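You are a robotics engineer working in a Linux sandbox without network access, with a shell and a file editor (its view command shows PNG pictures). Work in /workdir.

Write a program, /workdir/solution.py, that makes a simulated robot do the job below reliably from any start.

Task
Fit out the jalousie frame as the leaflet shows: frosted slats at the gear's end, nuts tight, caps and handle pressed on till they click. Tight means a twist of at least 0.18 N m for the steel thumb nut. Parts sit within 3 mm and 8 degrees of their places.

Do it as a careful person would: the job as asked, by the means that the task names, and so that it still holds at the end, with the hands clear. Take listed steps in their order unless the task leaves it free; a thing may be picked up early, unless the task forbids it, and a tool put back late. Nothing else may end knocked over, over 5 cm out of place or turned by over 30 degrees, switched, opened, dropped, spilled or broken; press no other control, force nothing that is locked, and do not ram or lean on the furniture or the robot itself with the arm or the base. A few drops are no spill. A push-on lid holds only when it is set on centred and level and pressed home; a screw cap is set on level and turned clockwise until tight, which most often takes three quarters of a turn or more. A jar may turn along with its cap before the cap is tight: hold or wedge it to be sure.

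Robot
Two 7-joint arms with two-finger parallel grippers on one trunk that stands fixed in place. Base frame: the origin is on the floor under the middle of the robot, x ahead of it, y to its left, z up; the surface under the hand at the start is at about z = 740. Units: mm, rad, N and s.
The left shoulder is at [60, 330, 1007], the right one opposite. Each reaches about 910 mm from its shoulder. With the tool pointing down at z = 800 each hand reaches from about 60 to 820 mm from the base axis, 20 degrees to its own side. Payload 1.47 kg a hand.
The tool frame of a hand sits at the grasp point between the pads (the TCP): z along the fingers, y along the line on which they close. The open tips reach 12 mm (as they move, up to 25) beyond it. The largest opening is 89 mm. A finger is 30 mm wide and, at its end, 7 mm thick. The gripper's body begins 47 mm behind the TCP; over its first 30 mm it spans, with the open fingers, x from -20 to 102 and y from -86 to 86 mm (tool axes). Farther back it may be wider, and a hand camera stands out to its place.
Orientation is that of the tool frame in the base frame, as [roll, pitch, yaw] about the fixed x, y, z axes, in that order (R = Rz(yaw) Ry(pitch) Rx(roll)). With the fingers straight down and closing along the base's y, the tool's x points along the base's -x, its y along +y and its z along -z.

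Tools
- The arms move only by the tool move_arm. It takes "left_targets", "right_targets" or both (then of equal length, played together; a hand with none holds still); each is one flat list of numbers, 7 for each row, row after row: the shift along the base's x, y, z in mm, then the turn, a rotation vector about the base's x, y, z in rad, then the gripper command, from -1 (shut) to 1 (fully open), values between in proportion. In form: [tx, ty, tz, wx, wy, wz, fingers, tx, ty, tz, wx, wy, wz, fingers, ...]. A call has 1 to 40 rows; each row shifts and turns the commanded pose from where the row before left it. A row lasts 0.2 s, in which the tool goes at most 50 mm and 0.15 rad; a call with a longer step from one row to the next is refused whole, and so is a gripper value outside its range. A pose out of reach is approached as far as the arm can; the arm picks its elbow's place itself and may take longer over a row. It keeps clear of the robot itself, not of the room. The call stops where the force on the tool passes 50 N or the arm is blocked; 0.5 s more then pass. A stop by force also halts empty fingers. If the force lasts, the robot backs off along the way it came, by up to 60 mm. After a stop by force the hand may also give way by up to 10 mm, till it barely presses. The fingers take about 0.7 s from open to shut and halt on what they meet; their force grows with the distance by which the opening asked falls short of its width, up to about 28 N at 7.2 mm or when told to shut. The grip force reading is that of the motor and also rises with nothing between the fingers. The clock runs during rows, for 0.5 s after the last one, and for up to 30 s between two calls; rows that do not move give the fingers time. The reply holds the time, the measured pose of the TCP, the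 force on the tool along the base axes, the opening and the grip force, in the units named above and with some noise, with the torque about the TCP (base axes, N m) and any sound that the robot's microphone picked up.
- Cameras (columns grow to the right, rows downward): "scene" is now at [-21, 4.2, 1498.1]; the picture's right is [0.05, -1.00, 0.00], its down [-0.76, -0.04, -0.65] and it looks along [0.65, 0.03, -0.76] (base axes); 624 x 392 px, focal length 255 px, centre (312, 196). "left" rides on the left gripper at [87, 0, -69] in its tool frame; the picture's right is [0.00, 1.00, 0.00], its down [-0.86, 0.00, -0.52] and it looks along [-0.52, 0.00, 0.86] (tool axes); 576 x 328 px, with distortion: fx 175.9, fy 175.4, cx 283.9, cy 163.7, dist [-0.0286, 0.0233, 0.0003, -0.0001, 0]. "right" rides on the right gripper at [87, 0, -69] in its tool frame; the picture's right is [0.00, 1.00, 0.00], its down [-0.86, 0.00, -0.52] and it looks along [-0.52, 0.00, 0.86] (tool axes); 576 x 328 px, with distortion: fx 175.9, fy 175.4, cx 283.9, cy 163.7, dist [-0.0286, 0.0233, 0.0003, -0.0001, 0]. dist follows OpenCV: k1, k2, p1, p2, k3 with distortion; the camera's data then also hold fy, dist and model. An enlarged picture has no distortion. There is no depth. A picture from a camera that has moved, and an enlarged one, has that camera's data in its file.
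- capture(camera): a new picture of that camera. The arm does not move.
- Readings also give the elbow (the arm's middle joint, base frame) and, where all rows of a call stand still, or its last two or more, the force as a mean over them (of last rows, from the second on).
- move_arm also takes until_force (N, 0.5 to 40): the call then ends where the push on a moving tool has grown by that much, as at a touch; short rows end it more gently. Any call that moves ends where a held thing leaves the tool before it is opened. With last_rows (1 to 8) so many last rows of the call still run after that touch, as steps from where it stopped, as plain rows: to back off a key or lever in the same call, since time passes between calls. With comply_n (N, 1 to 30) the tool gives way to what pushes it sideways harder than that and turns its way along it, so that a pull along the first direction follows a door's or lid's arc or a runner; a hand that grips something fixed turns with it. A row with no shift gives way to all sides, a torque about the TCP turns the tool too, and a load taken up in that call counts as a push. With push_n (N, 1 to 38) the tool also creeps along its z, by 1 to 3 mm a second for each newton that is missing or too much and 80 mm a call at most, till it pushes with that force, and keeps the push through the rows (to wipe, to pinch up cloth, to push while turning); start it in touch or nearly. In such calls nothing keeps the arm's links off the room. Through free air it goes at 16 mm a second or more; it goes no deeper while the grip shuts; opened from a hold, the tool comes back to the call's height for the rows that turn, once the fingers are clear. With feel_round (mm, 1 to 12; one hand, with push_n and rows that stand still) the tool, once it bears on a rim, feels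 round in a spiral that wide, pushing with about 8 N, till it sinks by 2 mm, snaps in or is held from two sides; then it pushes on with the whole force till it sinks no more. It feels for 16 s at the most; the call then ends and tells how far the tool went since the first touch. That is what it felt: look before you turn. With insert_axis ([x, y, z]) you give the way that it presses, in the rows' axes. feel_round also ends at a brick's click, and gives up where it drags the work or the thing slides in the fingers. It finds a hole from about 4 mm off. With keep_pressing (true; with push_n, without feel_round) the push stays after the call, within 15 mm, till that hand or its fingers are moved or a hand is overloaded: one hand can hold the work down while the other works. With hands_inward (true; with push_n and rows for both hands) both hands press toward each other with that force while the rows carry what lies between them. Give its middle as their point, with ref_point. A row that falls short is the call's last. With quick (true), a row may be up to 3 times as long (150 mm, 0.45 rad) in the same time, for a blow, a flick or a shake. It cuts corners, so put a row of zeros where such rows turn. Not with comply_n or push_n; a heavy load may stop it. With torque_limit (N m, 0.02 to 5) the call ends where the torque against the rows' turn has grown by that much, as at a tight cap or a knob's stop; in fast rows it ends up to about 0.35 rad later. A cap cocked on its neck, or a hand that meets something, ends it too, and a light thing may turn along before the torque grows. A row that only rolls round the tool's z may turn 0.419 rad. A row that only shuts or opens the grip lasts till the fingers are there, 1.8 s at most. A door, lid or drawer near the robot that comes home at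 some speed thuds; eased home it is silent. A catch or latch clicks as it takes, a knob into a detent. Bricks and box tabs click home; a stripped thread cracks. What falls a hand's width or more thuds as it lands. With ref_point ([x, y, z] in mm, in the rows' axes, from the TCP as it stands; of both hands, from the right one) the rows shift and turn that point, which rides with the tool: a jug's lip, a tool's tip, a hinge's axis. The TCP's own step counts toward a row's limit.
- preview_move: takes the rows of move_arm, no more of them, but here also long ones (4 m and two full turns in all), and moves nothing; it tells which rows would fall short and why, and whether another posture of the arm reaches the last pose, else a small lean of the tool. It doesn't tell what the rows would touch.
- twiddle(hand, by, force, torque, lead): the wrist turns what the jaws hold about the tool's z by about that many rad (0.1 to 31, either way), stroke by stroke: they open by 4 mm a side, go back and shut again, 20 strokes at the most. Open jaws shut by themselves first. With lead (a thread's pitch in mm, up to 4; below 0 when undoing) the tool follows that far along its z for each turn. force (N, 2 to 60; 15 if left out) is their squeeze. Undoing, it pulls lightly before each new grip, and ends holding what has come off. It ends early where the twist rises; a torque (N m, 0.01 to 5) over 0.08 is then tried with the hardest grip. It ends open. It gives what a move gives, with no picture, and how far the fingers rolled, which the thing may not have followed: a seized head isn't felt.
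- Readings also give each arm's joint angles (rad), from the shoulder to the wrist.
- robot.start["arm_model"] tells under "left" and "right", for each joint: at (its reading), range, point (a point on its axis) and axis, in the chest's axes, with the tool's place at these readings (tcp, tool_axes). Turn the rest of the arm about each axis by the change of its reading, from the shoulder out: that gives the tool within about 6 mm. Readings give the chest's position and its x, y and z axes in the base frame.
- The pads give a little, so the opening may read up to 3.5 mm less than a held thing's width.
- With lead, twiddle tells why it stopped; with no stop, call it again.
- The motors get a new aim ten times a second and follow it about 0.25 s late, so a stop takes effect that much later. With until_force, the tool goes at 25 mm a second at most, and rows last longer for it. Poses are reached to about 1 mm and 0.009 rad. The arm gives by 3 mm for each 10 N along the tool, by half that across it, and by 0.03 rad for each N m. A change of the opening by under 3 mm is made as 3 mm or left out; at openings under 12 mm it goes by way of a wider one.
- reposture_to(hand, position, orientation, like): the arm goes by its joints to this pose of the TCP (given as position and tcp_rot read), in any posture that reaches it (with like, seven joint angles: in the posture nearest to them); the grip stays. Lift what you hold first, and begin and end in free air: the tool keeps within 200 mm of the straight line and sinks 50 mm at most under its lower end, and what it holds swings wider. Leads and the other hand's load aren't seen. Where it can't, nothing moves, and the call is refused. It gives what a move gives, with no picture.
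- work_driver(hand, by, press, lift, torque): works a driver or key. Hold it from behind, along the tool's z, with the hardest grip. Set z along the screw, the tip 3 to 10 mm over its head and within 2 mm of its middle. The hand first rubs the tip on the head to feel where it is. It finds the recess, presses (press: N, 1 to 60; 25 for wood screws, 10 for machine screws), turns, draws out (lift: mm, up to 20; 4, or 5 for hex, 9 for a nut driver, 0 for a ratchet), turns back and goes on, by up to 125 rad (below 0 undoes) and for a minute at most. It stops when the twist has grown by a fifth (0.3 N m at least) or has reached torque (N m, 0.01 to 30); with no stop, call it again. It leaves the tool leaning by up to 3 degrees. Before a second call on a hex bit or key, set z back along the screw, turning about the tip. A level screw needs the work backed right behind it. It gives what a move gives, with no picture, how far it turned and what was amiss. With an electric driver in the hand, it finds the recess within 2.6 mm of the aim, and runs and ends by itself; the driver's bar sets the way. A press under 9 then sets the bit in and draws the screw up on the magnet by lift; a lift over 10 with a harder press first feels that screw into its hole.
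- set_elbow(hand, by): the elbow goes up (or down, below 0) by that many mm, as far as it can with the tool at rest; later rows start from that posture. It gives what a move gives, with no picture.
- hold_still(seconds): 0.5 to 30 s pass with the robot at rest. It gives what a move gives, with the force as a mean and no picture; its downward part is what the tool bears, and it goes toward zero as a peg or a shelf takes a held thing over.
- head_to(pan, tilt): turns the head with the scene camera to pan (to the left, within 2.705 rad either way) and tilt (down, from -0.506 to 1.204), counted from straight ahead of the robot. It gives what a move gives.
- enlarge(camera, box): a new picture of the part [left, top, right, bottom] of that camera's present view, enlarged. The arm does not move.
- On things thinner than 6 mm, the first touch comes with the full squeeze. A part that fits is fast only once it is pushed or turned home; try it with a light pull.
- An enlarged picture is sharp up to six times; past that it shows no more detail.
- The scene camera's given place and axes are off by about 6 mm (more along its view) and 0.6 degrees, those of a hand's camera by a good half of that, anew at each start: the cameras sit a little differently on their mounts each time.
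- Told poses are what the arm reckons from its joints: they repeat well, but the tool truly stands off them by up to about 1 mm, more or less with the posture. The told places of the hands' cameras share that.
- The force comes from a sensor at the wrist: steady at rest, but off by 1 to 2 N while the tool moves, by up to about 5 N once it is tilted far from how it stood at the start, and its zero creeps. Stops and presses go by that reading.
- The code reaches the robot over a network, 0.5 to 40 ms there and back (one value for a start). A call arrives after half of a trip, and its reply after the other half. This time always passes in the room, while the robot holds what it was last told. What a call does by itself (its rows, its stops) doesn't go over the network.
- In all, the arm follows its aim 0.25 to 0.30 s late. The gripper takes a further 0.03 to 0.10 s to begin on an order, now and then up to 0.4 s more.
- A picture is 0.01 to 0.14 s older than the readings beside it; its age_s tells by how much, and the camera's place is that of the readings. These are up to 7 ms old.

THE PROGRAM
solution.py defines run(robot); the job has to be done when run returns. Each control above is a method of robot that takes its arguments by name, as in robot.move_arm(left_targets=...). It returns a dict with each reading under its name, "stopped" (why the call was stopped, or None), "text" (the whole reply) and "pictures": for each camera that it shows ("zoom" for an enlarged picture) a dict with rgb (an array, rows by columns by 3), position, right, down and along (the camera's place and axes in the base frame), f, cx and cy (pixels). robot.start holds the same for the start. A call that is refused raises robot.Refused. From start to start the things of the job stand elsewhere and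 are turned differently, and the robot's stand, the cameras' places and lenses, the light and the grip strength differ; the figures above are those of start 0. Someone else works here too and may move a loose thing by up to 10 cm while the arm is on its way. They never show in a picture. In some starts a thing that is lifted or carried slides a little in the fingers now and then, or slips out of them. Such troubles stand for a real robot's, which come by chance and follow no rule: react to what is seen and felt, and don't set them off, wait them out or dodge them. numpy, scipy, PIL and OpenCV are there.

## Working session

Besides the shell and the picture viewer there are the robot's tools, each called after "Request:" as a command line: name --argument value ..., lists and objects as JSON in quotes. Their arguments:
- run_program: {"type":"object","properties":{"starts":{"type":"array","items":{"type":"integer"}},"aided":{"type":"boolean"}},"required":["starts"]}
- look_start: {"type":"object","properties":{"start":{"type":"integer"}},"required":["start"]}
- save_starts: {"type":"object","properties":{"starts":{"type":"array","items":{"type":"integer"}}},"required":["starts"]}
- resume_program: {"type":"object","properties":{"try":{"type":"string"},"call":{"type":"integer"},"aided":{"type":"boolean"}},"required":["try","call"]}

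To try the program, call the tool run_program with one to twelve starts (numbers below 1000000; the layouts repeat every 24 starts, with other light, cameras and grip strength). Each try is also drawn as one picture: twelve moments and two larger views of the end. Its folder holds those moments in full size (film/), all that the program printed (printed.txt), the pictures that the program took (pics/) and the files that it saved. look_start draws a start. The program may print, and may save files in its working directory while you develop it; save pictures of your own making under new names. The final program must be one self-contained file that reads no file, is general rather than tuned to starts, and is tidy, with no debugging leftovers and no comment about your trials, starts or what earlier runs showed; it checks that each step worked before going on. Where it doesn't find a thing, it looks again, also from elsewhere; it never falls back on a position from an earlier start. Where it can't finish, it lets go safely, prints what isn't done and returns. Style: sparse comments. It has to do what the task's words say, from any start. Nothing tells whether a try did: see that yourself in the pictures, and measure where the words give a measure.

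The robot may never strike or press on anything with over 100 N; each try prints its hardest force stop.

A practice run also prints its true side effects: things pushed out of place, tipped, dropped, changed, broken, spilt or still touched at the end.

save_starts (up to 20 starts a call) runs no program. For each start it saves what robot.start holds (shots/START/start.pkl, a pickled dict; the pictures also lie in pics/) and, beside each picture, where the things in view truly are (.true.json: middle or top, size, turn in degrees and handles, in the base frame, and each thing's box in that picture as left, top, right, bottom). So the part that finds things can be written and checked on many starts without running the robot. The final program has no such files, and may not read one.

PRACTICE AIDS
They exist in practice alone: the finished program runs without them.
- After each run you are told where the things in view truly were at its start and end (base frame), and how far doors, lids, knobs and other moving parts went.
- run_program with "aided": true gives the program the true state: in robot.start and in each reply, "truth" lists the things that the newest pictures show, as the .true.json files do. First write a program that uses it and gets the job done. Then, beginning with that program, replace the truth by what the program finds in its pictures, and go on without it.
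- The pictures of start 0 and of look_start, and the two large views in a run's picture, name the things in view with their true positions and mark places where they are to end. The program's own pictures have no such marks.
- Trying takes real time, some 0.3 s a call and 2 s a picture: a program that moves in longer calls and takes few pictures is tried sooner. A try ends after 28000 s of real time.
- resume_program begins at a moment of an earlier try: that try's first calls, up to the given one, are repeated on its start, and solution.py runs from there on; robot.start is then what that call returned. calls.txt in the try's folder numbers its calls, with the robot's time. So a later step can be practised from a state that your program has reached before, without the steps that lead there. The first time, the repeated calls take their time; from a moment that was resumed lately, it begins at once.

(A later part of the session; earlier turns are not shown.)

```bash
cd /workdir; cut -c1-260 runs/016_start0/log.txt | sed -n '1,200p'
```

```text
[  66.7] frames [653.68  74.31 739.85] [654.49  75.22 739.92] [ 0.81 -4.72 -5.69 -0.    0.   -0.  ] [ 2.13  1.04 -1.93  0.   -0.   -0.  ] [ 0.72 -1.16 -4.35  0.   -0.   -0.01] [832.42  85.96 739.99]
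[  66.7] ===== slat -90 0 cpu 4
[  78.9] examine slat 0.91 [621.17 418.01 789.54] 0.07150882800400657
[  78.9] plan slat left final cost 0.6 lean 5 picklean 5 w 5 open 23 [ 2.27 -0.   36.62] [563.68  74.3  791.15] [0. 0. 1.]
[  83.9] hover 0.9 [ 0.23  0.14 -0.  ] [0. 0. 0.]
[  91.1] grip 4.8 5 [0.28 0.31 0.18] [0.8 0.3 0.1]
[ 101.5] held 0.88 [-0.41 -0.    0.14] 0.1 4.8
[ 110.0] down 0 [ 0.18 -0.25  0.  ] [0.2  0.63 0.43] [ 0.6  0.9 -2.4] 4.8
[ 114.9] check 0.89 [-0.03 -0.05  0.26] [-0.03 -0.26  0.1 ]
[ 114.9] ===== slat -30 0 cpu 6
[ 123.4] examine slat 0.9 [720.88 415.48 789.54] 0.09701531050087384
[ 123.4] plan slat left final cost 0.6 lean 0 picklean 0 w 5 open 23 [-0.    0.   36.71] [623.68  74.31 791.15] [0. 0. 1.]
[ 130.1] hover 0.91 [ 0.17 -0.    0.  ] [-0.01  0.   -0.04]
[ 138.2] grip 4.8 5 [ 0.25  0.72 -0.95] [ 0.8 -0.1  0. ]
[ 147.3] held 0.86 [-0.5  -0.   -0.05] -0.1 4.8
[ 155.8] down 0 [-0.11 -0.33  0.  ] [0.18 0.85 0.44] [ 1.   1.1 -2.4] 5.2
[ 160.6] check 0.89 [-0.03 -0.03  0.32] [-0.   -0.32  0.02]
[ 160.6] ===== slat 30 0 cpu 7
[ 170.1] examine slat 0.73 [571.24 419.14 789.41] 0.7693267081351756
[ 170.1] plan slat left final cost 0.5 lean 5 picklean 5 w 5 open 23 [ 2.27  0.   36.62] [683.68  74.32 791.15] [0. 0. 1.]
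[ 175.0] hover 0.75 [-0.33  0.16 -0.01] [ 0.   -0.    0.14]
[ 182.2] grip 5.2 5 [ 0.17 -0.12 -0.28] [0.9 0.4 0.2]
[ 191.3] held 0.75 [-0.63  0.   -0.55] -1.5 4.8
[ 199.8] down 0 [ 0.01 -0.31  0.  ] [-0.07  1.28  1.79] [ 1.   1.8 -1.6] 4.8
[ 204.6] check 0.77 [-0.04  0.   -0.03] [ 0.06 -0.38  0.12]
[ 204.6] ===== slat 90 0 cpu 8
[ 214.1] examine slat 0.36 [672.47 416.55 789.46] 0.9532349492461537
[ 214.1] TROUBLE the slat is not where it was
[ 214.1] ===== bar 0 -145 cpu 9
[ 225.5] examine bar 0.85 [ 624.76 -187.27  760.77] 0.9136991344829124
[ 225.5] plan bar right final cost 0.3 lean 0 picklean 0 w 18 open 36 [-0.   0.  22.1] [654.43 -69.78 784.42] [ 0. -0.  1.]
[ 232.1] hover 0.79 [ 0.   -0.02  0.02] [ 0.   -0.01 -0.05]
[ 237.9] grip 18.0 18 [-0.36 -0.11  0.21] [ 0.1 -0.3  0. ]
[ 247.0] held 0.62 [ 0.13 -0.03 -0.28] -0.1 18.0
[ 252.1] down 0 [ 0.18 -0.26  0.  ] [ 0.5   0.02 -0.01] [-0.5 -0.2  1.2] 18.0
[ 257.7] check 0.62 [ 0.01  0.03 -0.12] [-0.03  0.01  0.01]
[ 257.7] ===== bar 0 145 cpu 11
[ 267.1] examine bar 0.85 [ 628.62 -239.05  760.77] 0.8770118382391029
[ 267.1] plan bar right stage cost 0.3 lean 0 picklean 0 w 18 open 36 [ 0.   0.  22.1] [380.   60.  744.5] [0. 0. 1.]
[ 273.5] hover 0.8 [0.11 0.04 0.01] [ 0.   -0.02 -0.06]
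[ 279.3] grip 18.0 18 [-0.12  0.11 -0.18] [-0.3 -0.3  0.4]
[ 288.8] held 0.75 [-0.05 -0.09  0.37] -0.2 18.0
[ 292.9] set down [0.43 0.19 0.85]
[ 308.1] examine bar 0.88 [379.19  59.73 745.32] 2.1010787673459963
[ 308.1] plan bar left final cost 0.8 lean 0 picklean 0 w 18 open 36 [ 0.   0.  22.1] [653.66 219.31 784.35] [0. 0. 1.]
[ 315.8] hover 0.9 [0.67 0.25 0.01] [ 0.04 -0.03 -0.01]
[ 321.8] grip 18.0 18 [-0.35  0.03  0.38] [-0.2  0.3  0.7]
[ 330.6] held 0.57 [-0.16 -0.64 -1.23] -0.5 18.0
[ 335.6] down 0 [-0.01  0.08  0.  ] [ 0.2   0.14 -0.46] [0.1 0.4 0.2] 18.0
[ 340.4] check 0.58 [-0.    0.09  0.75] [-0.09 -0.05  0.07]
[ 340.4] ===== cap -90 -145 cpu 16
[ 353.4] examine cap 0.86 [ 486.84 -453.01  748.58] 0.31140889988677356
[ 353.4] plan cap right final cost 0.3 lean 0 picklean 0 w 15 open 33 [ 0.    0.   20.08] [564.43 -69.74 797.92] [ 0. -0.  1.]
[ 364.1] hover 0.78 [-0.53  0.33  0.05] [-0.09  0.06 -0.  ]
[ 370.5] grip 15.2 15 [ 0.17  0.05 -0.1 ] [-0.2 -0.3 -0.1]
[ 378.9] held 0.68 [-0.13  0.38  0.61] -0.7 15.2
[ 383.6] down 0 [ 0.43 -0.41  0.  ] [ 0.17 -0.31  1.82] [-0.1 -0.1 -0.1] 15.2
[ 386.0] press 15 [ 0.4  -0.03  1.72] [-0.2 -0.5  0.7] 0
[ 389.7] press 27 [ 0.1   0.47 -0.28] [-11.   -4.9  22.5] 0
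    < move_arm {'until_force': 38} | t: 393.6 / stops so far: 1, the hardest at 52 N / stopped in row 17 (right hand): the force on the tool passed its limit at 52 N (the readings are from after the stop); the commanded pose is now the measured one
[ 393.6] press 38 [ 0.1   0.67 -3.28] [-2.4 -1.   2.3] 0
    < move_arm {} | t: 395.0 / heard: snap / stops so far: 1, the hardest at 52 N
[ 398.4] check 0.73 [0.09 0.02 0.06] [-0.04  0.08 -0.  ]
[ 398.4] ===== cap 90 -145 cpu 23
[ 408.3] examine cap 0.85 [ 513.04 -299.18  757.86] 0.48755683902835745
[ 408.3] plan cap right final cost 1.6 lean 5 picklean 5 w 15 open 33 [ 6.91  0.   21.74] [744.43 -69.82 797.92] [ 0. -0.  1.]
[ 423.6] hover 0.71 [-0.49  0.05  0.01] [-0.03  0.02  0.  ]
[ 430.5] grip 15.6 15 [-0.18 -0.29  0.47] [ 0.  -0.1 -0.1]
[ 439.3] held 0.72 [-0.17 -0.08  0.02] -0.1 15.6
[ 445.3] down 0 [ 0.14 -0.2   0.  ] [0.22 0.06 1.15] [-0.1 -0.3  0.7] 15.6
[ 448.4] press 15 [ 0.35 -0.    1.17] [ 0.  -0.2  0.5] 0
    < move_arm {'until_force': 27} | t: 452.0 / heard: snap / stops so far: 1, the hardest at 52 N
[ 452.0] press 27 [-0.05 -0.4  -0.03] [-10.7  -4.4  16.3] 0
[ 456.0] press 38 [ 0.95  1.3  -4.43] [-16.3  -6.3  30.3] 0
[ 461.6] check 0.73 [-0.05  0.06  0.65] [-0.05  0.04 -0.  ]
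[ 461.6] ===== cap -90 145 cpu 35
[ 471.5] examine cap 0.86 [ 555.02 -295.98  757.98] 0.48656898814170957
[ 471.5] plan cap right stage cost 0.8 lean 0 picklean 0 w 15 open 33 [ 0.    0.   22.08] [380.  60. 749.] [0. 0. 1.]
[ 482.2] hover 0.74 [-0.38  0.35 -0.01] [-0.08  0.    0.  ]
[ 488.4] grip 15.6 15 [ 0.46  0.2  -0.15] [-0.5 -0.1 -0.1]
[ 497.3] held 0.75 [-0.11  0.04 -0.18] -0.2 15.6
[ 501.6] set down [ 0.47  0.82 -0.31]
[ 517.8] examine cap 0.88 [379.9   60.17 749.14] 0.433294638342725
[ 517.8] plan cap left final cost 0.3 lean 0 picklean 0 w 15 open 33 [ 0.    0.   20.08] [563.66 219.3  797.85] [0. 0. 1.]
[ 530.9] hover 0.82 [ 0.24  0.11 -0.  ] [-0.   0.1  0. ]
[ 537.3] grip 15.6 15 [-0.27 -0.28  0.19] [0.  0.4 0.1]
[ 545.9] held 0.76 [-0.79 -0.9   0.03] -0.5 15.6
[ 550.9] down 0 [ 0.35 -0.14 -0.  ] [ 0.23 -0.35  1.61] [0.2 0.5 0.9] 15.6
[ 553.4] press 15 [ 0.5  -0.15  1.61] [-0.1  0.6  0.8] 0
    < move_arm {'until_force': 27} | t: 556.9 / heard: snap / stops so far: 1, the hardest at 52 N
[ 556.9] press 27 [ 0.1  -0.25 -1.39] [-11.8   2.8  23.6] 0
    < move_arm {'until_force': 38} | t: 560.5 / stops so far: 2, the hardest at 53 N / stopped in row 16 (left hand): the force on the tool passed its limit at 53 N (the readings are from after the stop); the commanded pose is now the measured one
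[ 560.5] press 38 [ 0.   -0.65 -3.99] [-4.2  1.3  5.1] 0
[ 565.8] check 0.81 [-0.1  -0.03  0.48] [ 0.19 -0.05 -0.  ]
[ 565.8] ===== cap 90 145 cpu 52
[ 577.8] examine cap 0.85 [ 650.35 -465.19  749.  ] 0.2555615318737085
[ 577.8] plan cap right stage cost 0.3 lean 0 picklean 0 w 15 open 33 [ 0.    0.   20.08] [380.  60. 749.] [0. 0. 1.]
[ 583.5] hover 0.8 [-0.2  -0.06  0.03] [-0.05  0.07  0.  ]
[ 589.9] grip 15.6 15 [ 0.13  0.33 -0.11] [ 0.1 -0.4  0. ]
[ 597.9] held 0.77 [ 0.04  0.19 -0.03] -0.3 15.6
[ 602.3] set down [ 0.01  0.37 -0.2 ]
[ 619.3] examine cap 0.86 [379.49  59.91 749.44] 0.49967480275869436
[ 619.3] plan cap left final cost 0.3 lean 0 picklean 0 w 15 open 33 [ 0.    0.   20.08] [743.66 219.33 797.85] [0. 0. 1.]
[ 631.8] hover 0.82 [ 0.34 -0.5  -0.01] [-0.01  0.11  0.  ]
[ 638.1] grip 15.6 15 [ 0.03 -0.12  0.69] [0.1 0.2 0.2]
[ 646.7] held 0.68 [-0.91 -0.47 -0.27] -0.3 15.6
[ 652.7] down 0 [ 0.23 -0.11 -0.  ] [0.29 0.02 1.81] [0.4 0.2 0.7] 15.6
[ 655.8] press 15 [0.3  0.12 1.71] [-0.1  0.1  0.7] 0
    < move_arm {'until_force': 27} | t: 659.4 / heard: snap / stops so far: 2, the hardest at 53 N
[ 659.4] press 27 [0.3  0.02 0.31] [-11.    2.4  19.1] 0
[ 663.4] press 38 [ 0.3  -0.48 -5.09] [-21.    3.2  34.9] 0
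[ 669.0] check 0.78 [ 0.05 -0.02  0.44] [0.23 0.04 0.  ]
[ 669.0] ===== spindle -85.0 -200.0 cpu 63
[ 682.6] examine spindle 0.78 [ 725.89 -412.    769.44] 0.16110706717602621
[ 682.6] plan spindle right final cost 0.3 lean 0 picklean 0 w 18 open 36 [ 0.   0.  17.1] [ 569.4  -124.74  775.92] [ 0. -0.  1.]
[ 688.3] hover 0.79 [ 0.81 -0.04 -0.  ] [0.11 0.17 0.  ]
[ 696.1] grip 18.0 18 [ 0.25 -0.13 -0.14] [ 0.  -0.4  0.4]
[ 705.1] held 0.68 [ 0.2   0.18 -0.43] -0.6 18.0
[ 710.3] down 0 [ 0.18 -0.06  0.  ] [ 0.27 -0.15  0.89] [ 0.1 -0.3  0.2] 18.0
[ 715.1] check 0.72 [ 0.09 -0.12  0.84] [ 0.13 -0.21 -0.  ]
[ 715.1] ===== housing -85.0 -200.0 cpu 66
[ 722.1] examine housing 0.62 [ 793.7  -237.5   758.63] 8.2385708821354
[ 722.1] plan housing right final cost 0.9 lean 20 picklean 12 w 34 open 52 [-2.05  0.   22.15] [ 569.4  -124.74  773.42] [ 0. -0.  1.]
[ 726.8] hover 0.58 [ 0.13 -0.28  0.02] [-0.01  0.02  0.02]
[ 733.6] grip 34.0 34 [-0.03  0.05  0.04] [ 0.8 -0.1  0. ]
[ 741.4] held 0.68 [-0.15 -0.26 -0.12] -0.1 34.0
[ 748.6] down 0 [-0.01  0.29  0.  ] [ 0.69 -0.34  0.3 ] [-0.1 -0.2 -0.2] 34.0
[ 753.5] check 0.6 [ 0.25  0.17 -0.07] [ 0.24  0.05 -0.38]
[ 753.5] ===== nut -45.0 -200.0 cpu 68
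[ 762.8] examine nut 0.76 [ 597.58 -292.74  765.17] 0.301439327801066
[ 762.8] plan nut right final cost 0.3 lean 0 picklean 0 w 25 open 43 [ 0.    0.   31.99] [ 609.4  -124.76  781.22] [ 0. -0.  1.]
[ 769.0] hover 0.71 [ 0.24  0.08 -0.01] [-0.08  0.01 -0.  ]
[ 775.3] grip 26.0 25 [ 0.18 -0.09  0.35] [-0.1  0.1  0. ]
[ 781.9] held 0.72 [-0.18  0.06  0.1 ] 0.1 26.0
[ 786.6] down 0 [0.16 0.01 0.  ] [-0.22  0.26  6.15] [-0.1  0.1  0.3] 26.0
[ 837.6] twiddle 14.992 [ 611.  -124.9  818. ] None
[ 897.8] twiddle 29.984 [ 610.1 -125.2  815.8] None
    < twiddle {'hand': 'right', 'by': 15, 'force': 15, 'torque': 0.3, 'lead': 1.0} | t: 943.4 / stops so far: 2, the hardest at 53 N / fingers rolled: 8.186 / strokes: 5 / stopped: the twist at the wrist rose to the torque asked for
[ 943.4] twiddle 38.17 [ 611.2 -124.9  815.1] the twist at the wrist rose to the torque asked for
[ 948.2] check 0.69 [ 0.07 -0.04  0.23] [ 0.05  0.11 -0.  ]
[ 948.2] ===== nut -125.0 -200.0 cpu 71
[ 955.7] examine nut 0.64 [ 694.85 -326.18  759.86] 77.38606940164847
[ 955.7] plan nut right stage cost 4.0 lean 47 picklean 30 w 25 open 43 [ 1.1   0.   26.44] [380. -60. 756.] [0. 0. 1.]
[ 963.4] hover 0.68 [-0.13  0.06 -0.  ] [-0.05  0.05 -0.4 ]
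[ 970.4] grip 24.0 25 [-0.38 -0.06 -0.02] [ 0.3 -0.3  0.3]
[ 979.4] held 0.68 [-0.21 -0.42  0.49] -0.5 24.0
[ 983.5] set down [ 0.16 -0.13  0.77]
[ 996.9] examine nut 0.8 [379.8  -60.51 757.  ] 0.17727825526914281
[ 996.9] plan nut right final cost 0.3 lean 0 picklean 0 w 25 open 43 [ 0.    0.   31.99] [ 529.4  -124.72  781.22] [ 0. -0.  1.]
[1003.1] hover 0.72 [ 0.37  0.4  -0.15] [-0.01 -0.03 -0.  ]
[1008.9] grip 25.6 25 [ 0.05 -0.39 -0.14] [-0.1  0.6  0.3]
[1015.9] held 0.69 [-0.53 -0.13 -0.49] 0.2 25.6
[1020.4] down 0 [-0.13  0.02  0.  ] [ 0.   -0.31  6.45] [ 0.1  0.1 -0.1] 25.6
[1072.4] twiddle 14.992 [ 529.7 -125.2  817.4] None
[1130.5] twiddle 29.984 [ 530.5 -124.5  814.4] None
    < twiddle {'hand': 'right', 'by': 15, 'force': 15, 'torque': 0.3, 'lead': 1.0} | t: 1174.2 / stops so far: 2, the hardest at 53 N / fingers rolled: 7.54 / strokes: 5 / stopped: the twist at the wrist rose to the torque asked for
[1174.2] twiddle 37.524 [ 530.5 -125.   813.3] the twist at the wrist rose to the torque asked for
[1179.0] check 0.69 [-0.03 -0.01 -0.04] [ 0.17 -0.12 -0.  ]
[1179.0] ===== handle -85.0 -200.0 cpu 78
[1186.8] examine handle 0.7 [ 894.   -311.05  750.51] 112.14991173337897
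[1186.8] TROUBLE there is no way to grip the handle
```

```bash
cd /workdir && ls && wc -l src/*.py dev/*.py && cat src/p1_geom.py
```

```text
__pycache__
build.sh
dev
pics
runs
shots
solution.py
src
start0
  307 src/p1_geom.py
  248 src/p2_vision.py
  166 src/p3_arm.py
  181 src/p4_plan.py
  351 src/p5_job.py
   16 dev/cal.py
   42 dev/dimfit.py
   27 dev/ds.py
   32 dev/fit_big.py
   43 dev/fit_frame.py
   44 dev/fit_parts.py
   31 dev/h_base.py
   56 dev/h_collect.py
   17 dev/h_mech.py
   18 dev/h_refuse.py
   45 dev/kin.py
   63 dev/lib0.py
   17 dev/mont.py
   11 dev/t_cal.py
   27 dev/t_close.py
   43 dev/t_dims.py
   12 dev/t_frame0.py
   15 dev/t_spot.py
   14 dev/tri.py
  124 dev/vis.py
 1950 total
"""Fits out the jalousie frame in the leaflet's order.

Things are found by matching edge models to pictures. Grasps are chosen by
reach and clearance, and every joint is checked by depth, force or sound.
"""
import functools
import itertools

import cv2
import numpy as np
from scipy.spatial.transform import Rotation

DEG = np.pi / 180
EX, EY, EZ = np.eye(3)
TABLE = 740.0


class Trouble(Exception):
    """A step did not work."""


# Geometry. Poses are 4 x 4 matrices.

def norm(v):
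    return np.linalg.norm(v, axis=-1)


def unit(v):
    return v / np.maximum(norm(v), 1e-12)[..., None]


def turn(w):
    a = np.sqrt(w[0] ** 2 + w[1] ** 2 + w[2] ** 2)
    if a < 1e-12:
        return np.eye(3)
    x, y, z = w[0] / a, w[1] / a, w[2] / a
    K = np.array([[0, -z, y], [z, 0, -x], [-y, x, 0]])
    return np.eye(3) + np.sin(a) * K + (1 - np.cos(a)) * K @ K


def rotvec(R):
    return Rotation.from_matrix(R).as_rotvec()


def angle(a, b):
    return np.arccos(np.clip(unit(a) @ unit(b), -1, 1))


def swing(a, b):
    """The shortest rotation that takes direction a to b."""
    return turn(unit(np.cross(a, b)) * angle(a, b))


def pose(t=(0, 0, 0), R=np.eye(3)):
    X = np.eye(4)
    X[:3, :3], X[:3, 3] = R, t
    return X


def inverse(X):
    return pose(-X[:3, 3] @ X[:3, :3], X[:3, :3].T)


def moved(X, shift):
    return pose(X[:3, 3] + shift, X[:3, :3])


def into(X, P):
    return (P - X[:3, 3]) @ X[:3, :3]


def out_of(X, P):
    return P @ X[:3, :3].T + X[:3, 3]


def pointing(yaw, lean=0.0):
    """Fingers down, the camera's side toward yaw, the fingertips leaning that way."""
    return turn(yaw * EZ) @ turn(-lean * EY) @ np.diag([1.0, -1, -1])


class Shape:
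    """Boxes and upright rods: their edges for matching, their bulk for hiding and clearance."""

    def __init__(self, step):
        self.step = step
        self.P, self.T = np.zeros((0, 3)), np.zeros((0, 3))
        self.boxes, self.rods, self.pillows = [], [], []
        self.skin = None

    def add(self, P, T):
        self.P, self.T = np.vstack([self.P, P]), np.vstack([self.T, np.broadcast_to(T, P.shape)])

    def spread(self, a, b):
        n = int(norm(b - a) / self.step + 0.7)
        return a + np.outer((np.arange(n) + 0.5) / max(n, 1), b - a)

    def line(self, a, b):
        a, b = np.array(a, float), np.array(b, float)
        self.add(self.spread(a, b), unit(b - a))

    def ring(self, x, y, z, r):
        a = np.linspace(0, 2 * np.pi, max(12, int(2 * np.pi * r / self.step)), endpoint=False)
        c, s = np.cos(a), np.sin(a)
        self.add(np.c_[x + r * c, y + r * s, z + 0 * a], np.c_[-s, c, 0 * a])

    def box(self, a, b, edges='all'):
        lo, hi = np.minimum(a, b).astype(float), np.maximum(a, b).astype(float)
        self.boxes.append((lo, hi))
        for k, u, v in itertools.product(range(3), (lo, hi), (lo, hi)):
            a = lo.copy()
            a[k - 1], a[k - 2] = u[k - 1], v[k - 2]
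            b = np.where(np.arange(3) == k, hi, a)
            if {'all': True, 'upper': b[2] == hi[2], 'top': a[2] == hi[2], 'none': False}[edges]:
                self.line(a, b)

    def rod(self, x, y, z0, z1, r, rims=(0, 1)):
        self.rods.append((x, y, z0, z1, r))
        for k in rims:
            self.ring(x, y, (z0, z1)[k], r)

    def pillow(self, lo, hi, r):
        lo, hi = np.array(lo, float), np.array(hi, float)
        self.pillows.append((lo + r, hi - r, r))
        self.boxes.append((lo + 0.3 * r, hi - 0.3 * r))

    def outline(self, eye):
        """Points and tangents of the edges seen from eye."""
        P, T = [self.P], [self.T]
        for x, y, z0, z1, r in self.rods:
            e = eye[:2] - (x, y)
            c = r / max(norm(e), r)
            e = unit(e)
            for side in (-1, 1):
                q = (x, y) + r * (c * e + side * np.sqrt(1 - c * c) * np.array([-e[1], e[0]]))
                P.append(self.spread(np.r_[q, z0], np.r_[q, z1]))
                T.append(np.broadcast_to(EZ, P[-1].shape))
        for (lo, hi, r), axis, side in itertools.product(self.pillows, np.eye(3), (-1, 1)):
            n = side * unit(np.cross(axis, eye - (lo + hi) / 2))
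            corner = np.where(n > 0, hi, lo)
            P.append(self.spread(np.where(axis, lo, corner), np.where(axis, hi, corner)) + r * n)
            T.append(np.broadcast_to(axis, P[-1].shape))
        P, T = np.vstack(P), np.vstack(T)
        seen = ~self.hides(P, eye)
        return P[seen], T[seen]

    def hides(self, P, eye, skin=0.12):
        d = eye - P
        d = np.where(np.abs(d) < 1e-9, 1e-9, d)
        hidden = np.zeros(len(P), bool)
        for lo, hi in self.boxes:
            a, b = (lo + skin - P) / d, (hi - skin - P) / d
            hidden |= np.maximum(np.minimum(a, b).max(1), 0) < np.minimum(np.maximum(a, b).min(1), 1)
        A = d[:, 0] ** 2 + d[:, 1] ** 2
        for x, y, z0, z1, r in self.rods:
            u, v = P[:, 0] - x, P[:, 1] - y
            B = u * d[:, 0] + v * d[:, 1]
            w = np.sqrt(np.maximum(B * B - A * (u * u + v * v - (r - skin) ** 2), 0))
            a, b = (z0 + skin - P[:, 2]) / d[:, 2], (z1 - skin - P[:, 2]) / d[:, 2]
            enter = np.maximum(np.maximum((-B - w) / A, np.minimum(a, b)), 0)
            hidden |= enter < np.minimum(np.minimum((w - B) / A, np.maximum(a, b)), 1)
        return hidden

    def distance(self, P):
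        d = np.full(len(P), 1e4)
        for lo, hi in self.boxes:
            q = np.maximum(lo - P, P - hi)
            d = np.minimum(d, norm(np.maximum(q, 0)) + np.minimum(q.max(1), 0))
        for x, y, z0, z1, r in self.rods:
            q = np.c_[np.hypot(P[:, 0] - x, P[:, 1] - y) - r, np.maximum(z0 - P[:, 2], P[:, 2] - z1)]
            d = np.minimum(d, norm(np.maximum(q, 0)) + np.minimum(q.max(1), 0))
        return d

    def bounds(self):
        return self.cloud().min(0), self.cloud().max(0)

    def cloud(self):
        """Points on the surface."""
        if self.skin is None:
            ticks = lambda a, b: np.linspace(a, b, int((b - a) / max(4, (b - a) / 32)) + 2)
            points = []
            for lo, hi in self.boxes:
                G = np.stack(np.meshgrid(*map(ticks, lo, hi)), -1).reshape(-1, 3)
                points.append(G[((G == lo) | (G == hi)).any(1)])
            for x, y, z0, z1, r in self.rods:
                a, z = np.meshgrid(np.linspace(0, 2 * np.pi, 8 + 4 * int(r / 3), endpoint=False), ticks(z0, z1))
                points.append(np.c_[x + r * np.cos(a.ravel()), y + r * np.sin(a.ravel()), z.ravel()])
            self.skin = np.vstack(points)
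        return self.skin


# Models. Fixtures have their origin on the table, parts in their middle.

ROWS = (-90, -30, 30, 90)
PIN_Y, JAMB_TOP, PLATE_TOP = 145, 40, 20
GEAR, STUD_X = np.array([-85.0, -200, 0]), 40


def frame_shape(step, pins):
    s = Shape(step)
    s.box([-139.8, -159.7, 0], [-30.2, -225, PLATE_TOP], 'upper')
    for side in (-1, 1):
        s.box([-139.8, side * 125, 0], [139.8, side * 159.7, JAMB_TOP], 'upper')
        s.box([side * 122.2, -125, 0], [side * 139.8, 125, 29.2], 'top')
        for end in (-1, 1):
            s.box([end * 139.8, side * 55.4, 0], [end * 157.7, side * 104.6, 17], 'top')
        for x in ROWS:
            s.box([x - 7, side * 104, 0], [x + 7, side * 125, 72], 'none')
    if pins:
        s.step = 1.0
        s.ring(*GEAR[:2], PLATE_TOP, 4.5)
        tips = [(x, y, JAMB_TOP, 61.7 if abs(x) > 60 else 53) for x in ROWS for y in (-PIN_Y, PIN_Y)]
        for x, y, foot, top in tips + [(GEAR[0] + d, GEAR[1], PLATE_TOP, 40) for d in (-STUD_X, STUD_X)]:
            s.rod(x, y, foot, top - 1, 2.8, rims=())
            s.ring(x, y, top, 1.8)
    return s


def board_shape(step):
    s = Shape(step)
    s.box([-134.8, -99.8, 0], [134.8, 99.8, 8.7], 'top')
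    for x in (-60, 60):
        s.box([x - 3.6, 12, 9], [x + 3.6, 90, 16], 'none')
    s.rod(105, -75, 9, 22, 9.9)
    for x, y in ((-35, -75), (-35, -25), (39, -75)):
        s.rod(x, y, 9, 21, 2.5, rims=())
    return s


def rack_shape(step):
    s = Shape(step)
    s.box([-100, -100, 0], [100, 100, 12], 'top')
    for x, u, v in itertools.product((-75, -25, 25, 75), (-1, 1), (-1, 1)):
        s.box([x + 3.7 * u, 72.4 * v, 12], [x + 16 * u, 97 * v, 42], 'top')
    return s


def leaflet_shape(step):
    s = Shape(step)
    s.box([0, -210, 0], [3, 210, 300], 'none')
    for a, b in (((-210, 0), (-210, 300)), ((210, 0), (210, 300)), ((-210, 0), (210, 0)), ((-210, 300), (210, 300))):
        s.line((0, *a), (0, *b))
    return s


def part_shape(kind, step):
    s = Shape(step)
    if kind == 'slat':
        s.box([-2.5, -119.8, -37.5], [2.5, 119.8, 37.5])
    elif kind == 'bar':
        s.box([-106, -9, -4.5], [106, 9, 4.5])
        for x in ROWS:
            s.ring(x, 0, 4.5, 3.2)
    elif kind == 'cap':
        s.rod(0, 0, -9, 7, 7.5)
        s.rod(0, 0, 7, 9, 5.5, rims=(1,))
        s.ring(0, 0, -9, 3.8)
    elif kind == 'spindle':
        s.rod(0, 0, -26.8, -15, 3.9)
        s.rod(0, 0, -15, 6, 8.9)
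        s.rod(0, 0, 6, 26.6, 3.9)
        s.rod(0, 0, -28, 28, 2.8)
    elif kind == 'housing':
        s.rod(0, 0, -13.5, 13.5, 17)
        s.ring(0, 0, 13.5, 5.3)
        s.box([-34, -10, -13.5], [34, 10, -8.3], 'none')
        for side in (-1, 1):
            s.rod(side * STUD_X, 0, -13.5, -8.3, 10.5)
            s.ring(side * STUD_X, 0, -8.3, 4.4)
            for z in (-13.5, -8.3):
                s.line([-34, side * 10, z], [34, side * 10, z])
    elif kind == 'nut':
        s.rod(0, 0, -16, 5, 7.5)
        s.rod(0, 0, 5, 16, 12.6)
        for z in (-16, 16):
            s.ring(0, 0, z, 3.5)
    elif kind == 'handle':
        s.rod(0, 0, -16, 6.3, 7.9)
        s.ring(0, 0, -16, 4.5)
        s.pillow([-23.9, -4, 2], [23.9, 4, 16], 3)
    return s


def tip_reach(width):
    """How far the fingertips stand beyond the TCP at this opening."""
    return np.sqrt(55 ** 2 - (width / 2 - 9) ** 2) - 29.9


@functools.lru_cache(None)
def hand_shape(width):
    s, h, tip = Shape(10), width / 2, tip_reach(width)
    for side in (-1, 1):
        s.box([-15.5, side * h, tip - 40], [15.5, side * (h + 7), tip], 'none')
        s.box([-8.5, side * h, tip - 40], [8.5, side * (h + 13.5), tip - 9], 'none')
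        s.box([-14, side * h, tip - 56], [14, side * (h + 22), tip - 39], 'none')
        s.box([-14, side * h, tip - 90], [14, side * min(h + 50, 86), tip - 54], 'none')
    s.box([-27, -52, -80], [30, 52, -47], 'none')
    s.box([-57, -17, -122], [-30, 17, -79], 'none')
    s.box([-39, -52, -200], [39, 52, -80], 'none')
    s.box([30, -16, -128], [112, 16, -76], 'none')
    s.box([80, -16, -80], [103, 16, -65], 'none')
    return s


KINDS = ('slat', 'bar', 'cap', 'spindle', 'housing', 'nut', 'handle')
FINE = {kind: part_shape(kind, 2.0 if kind in ('slat', 'bar') else 0.8) for kind in KINDS}
FRAME, BARE_FRAME = frame_shape(3, True), frame_shape(4, False)
BOARD, RACK, LEAFLET = board_shape(3), rack_shape(3), leaflet_shape(5)
```

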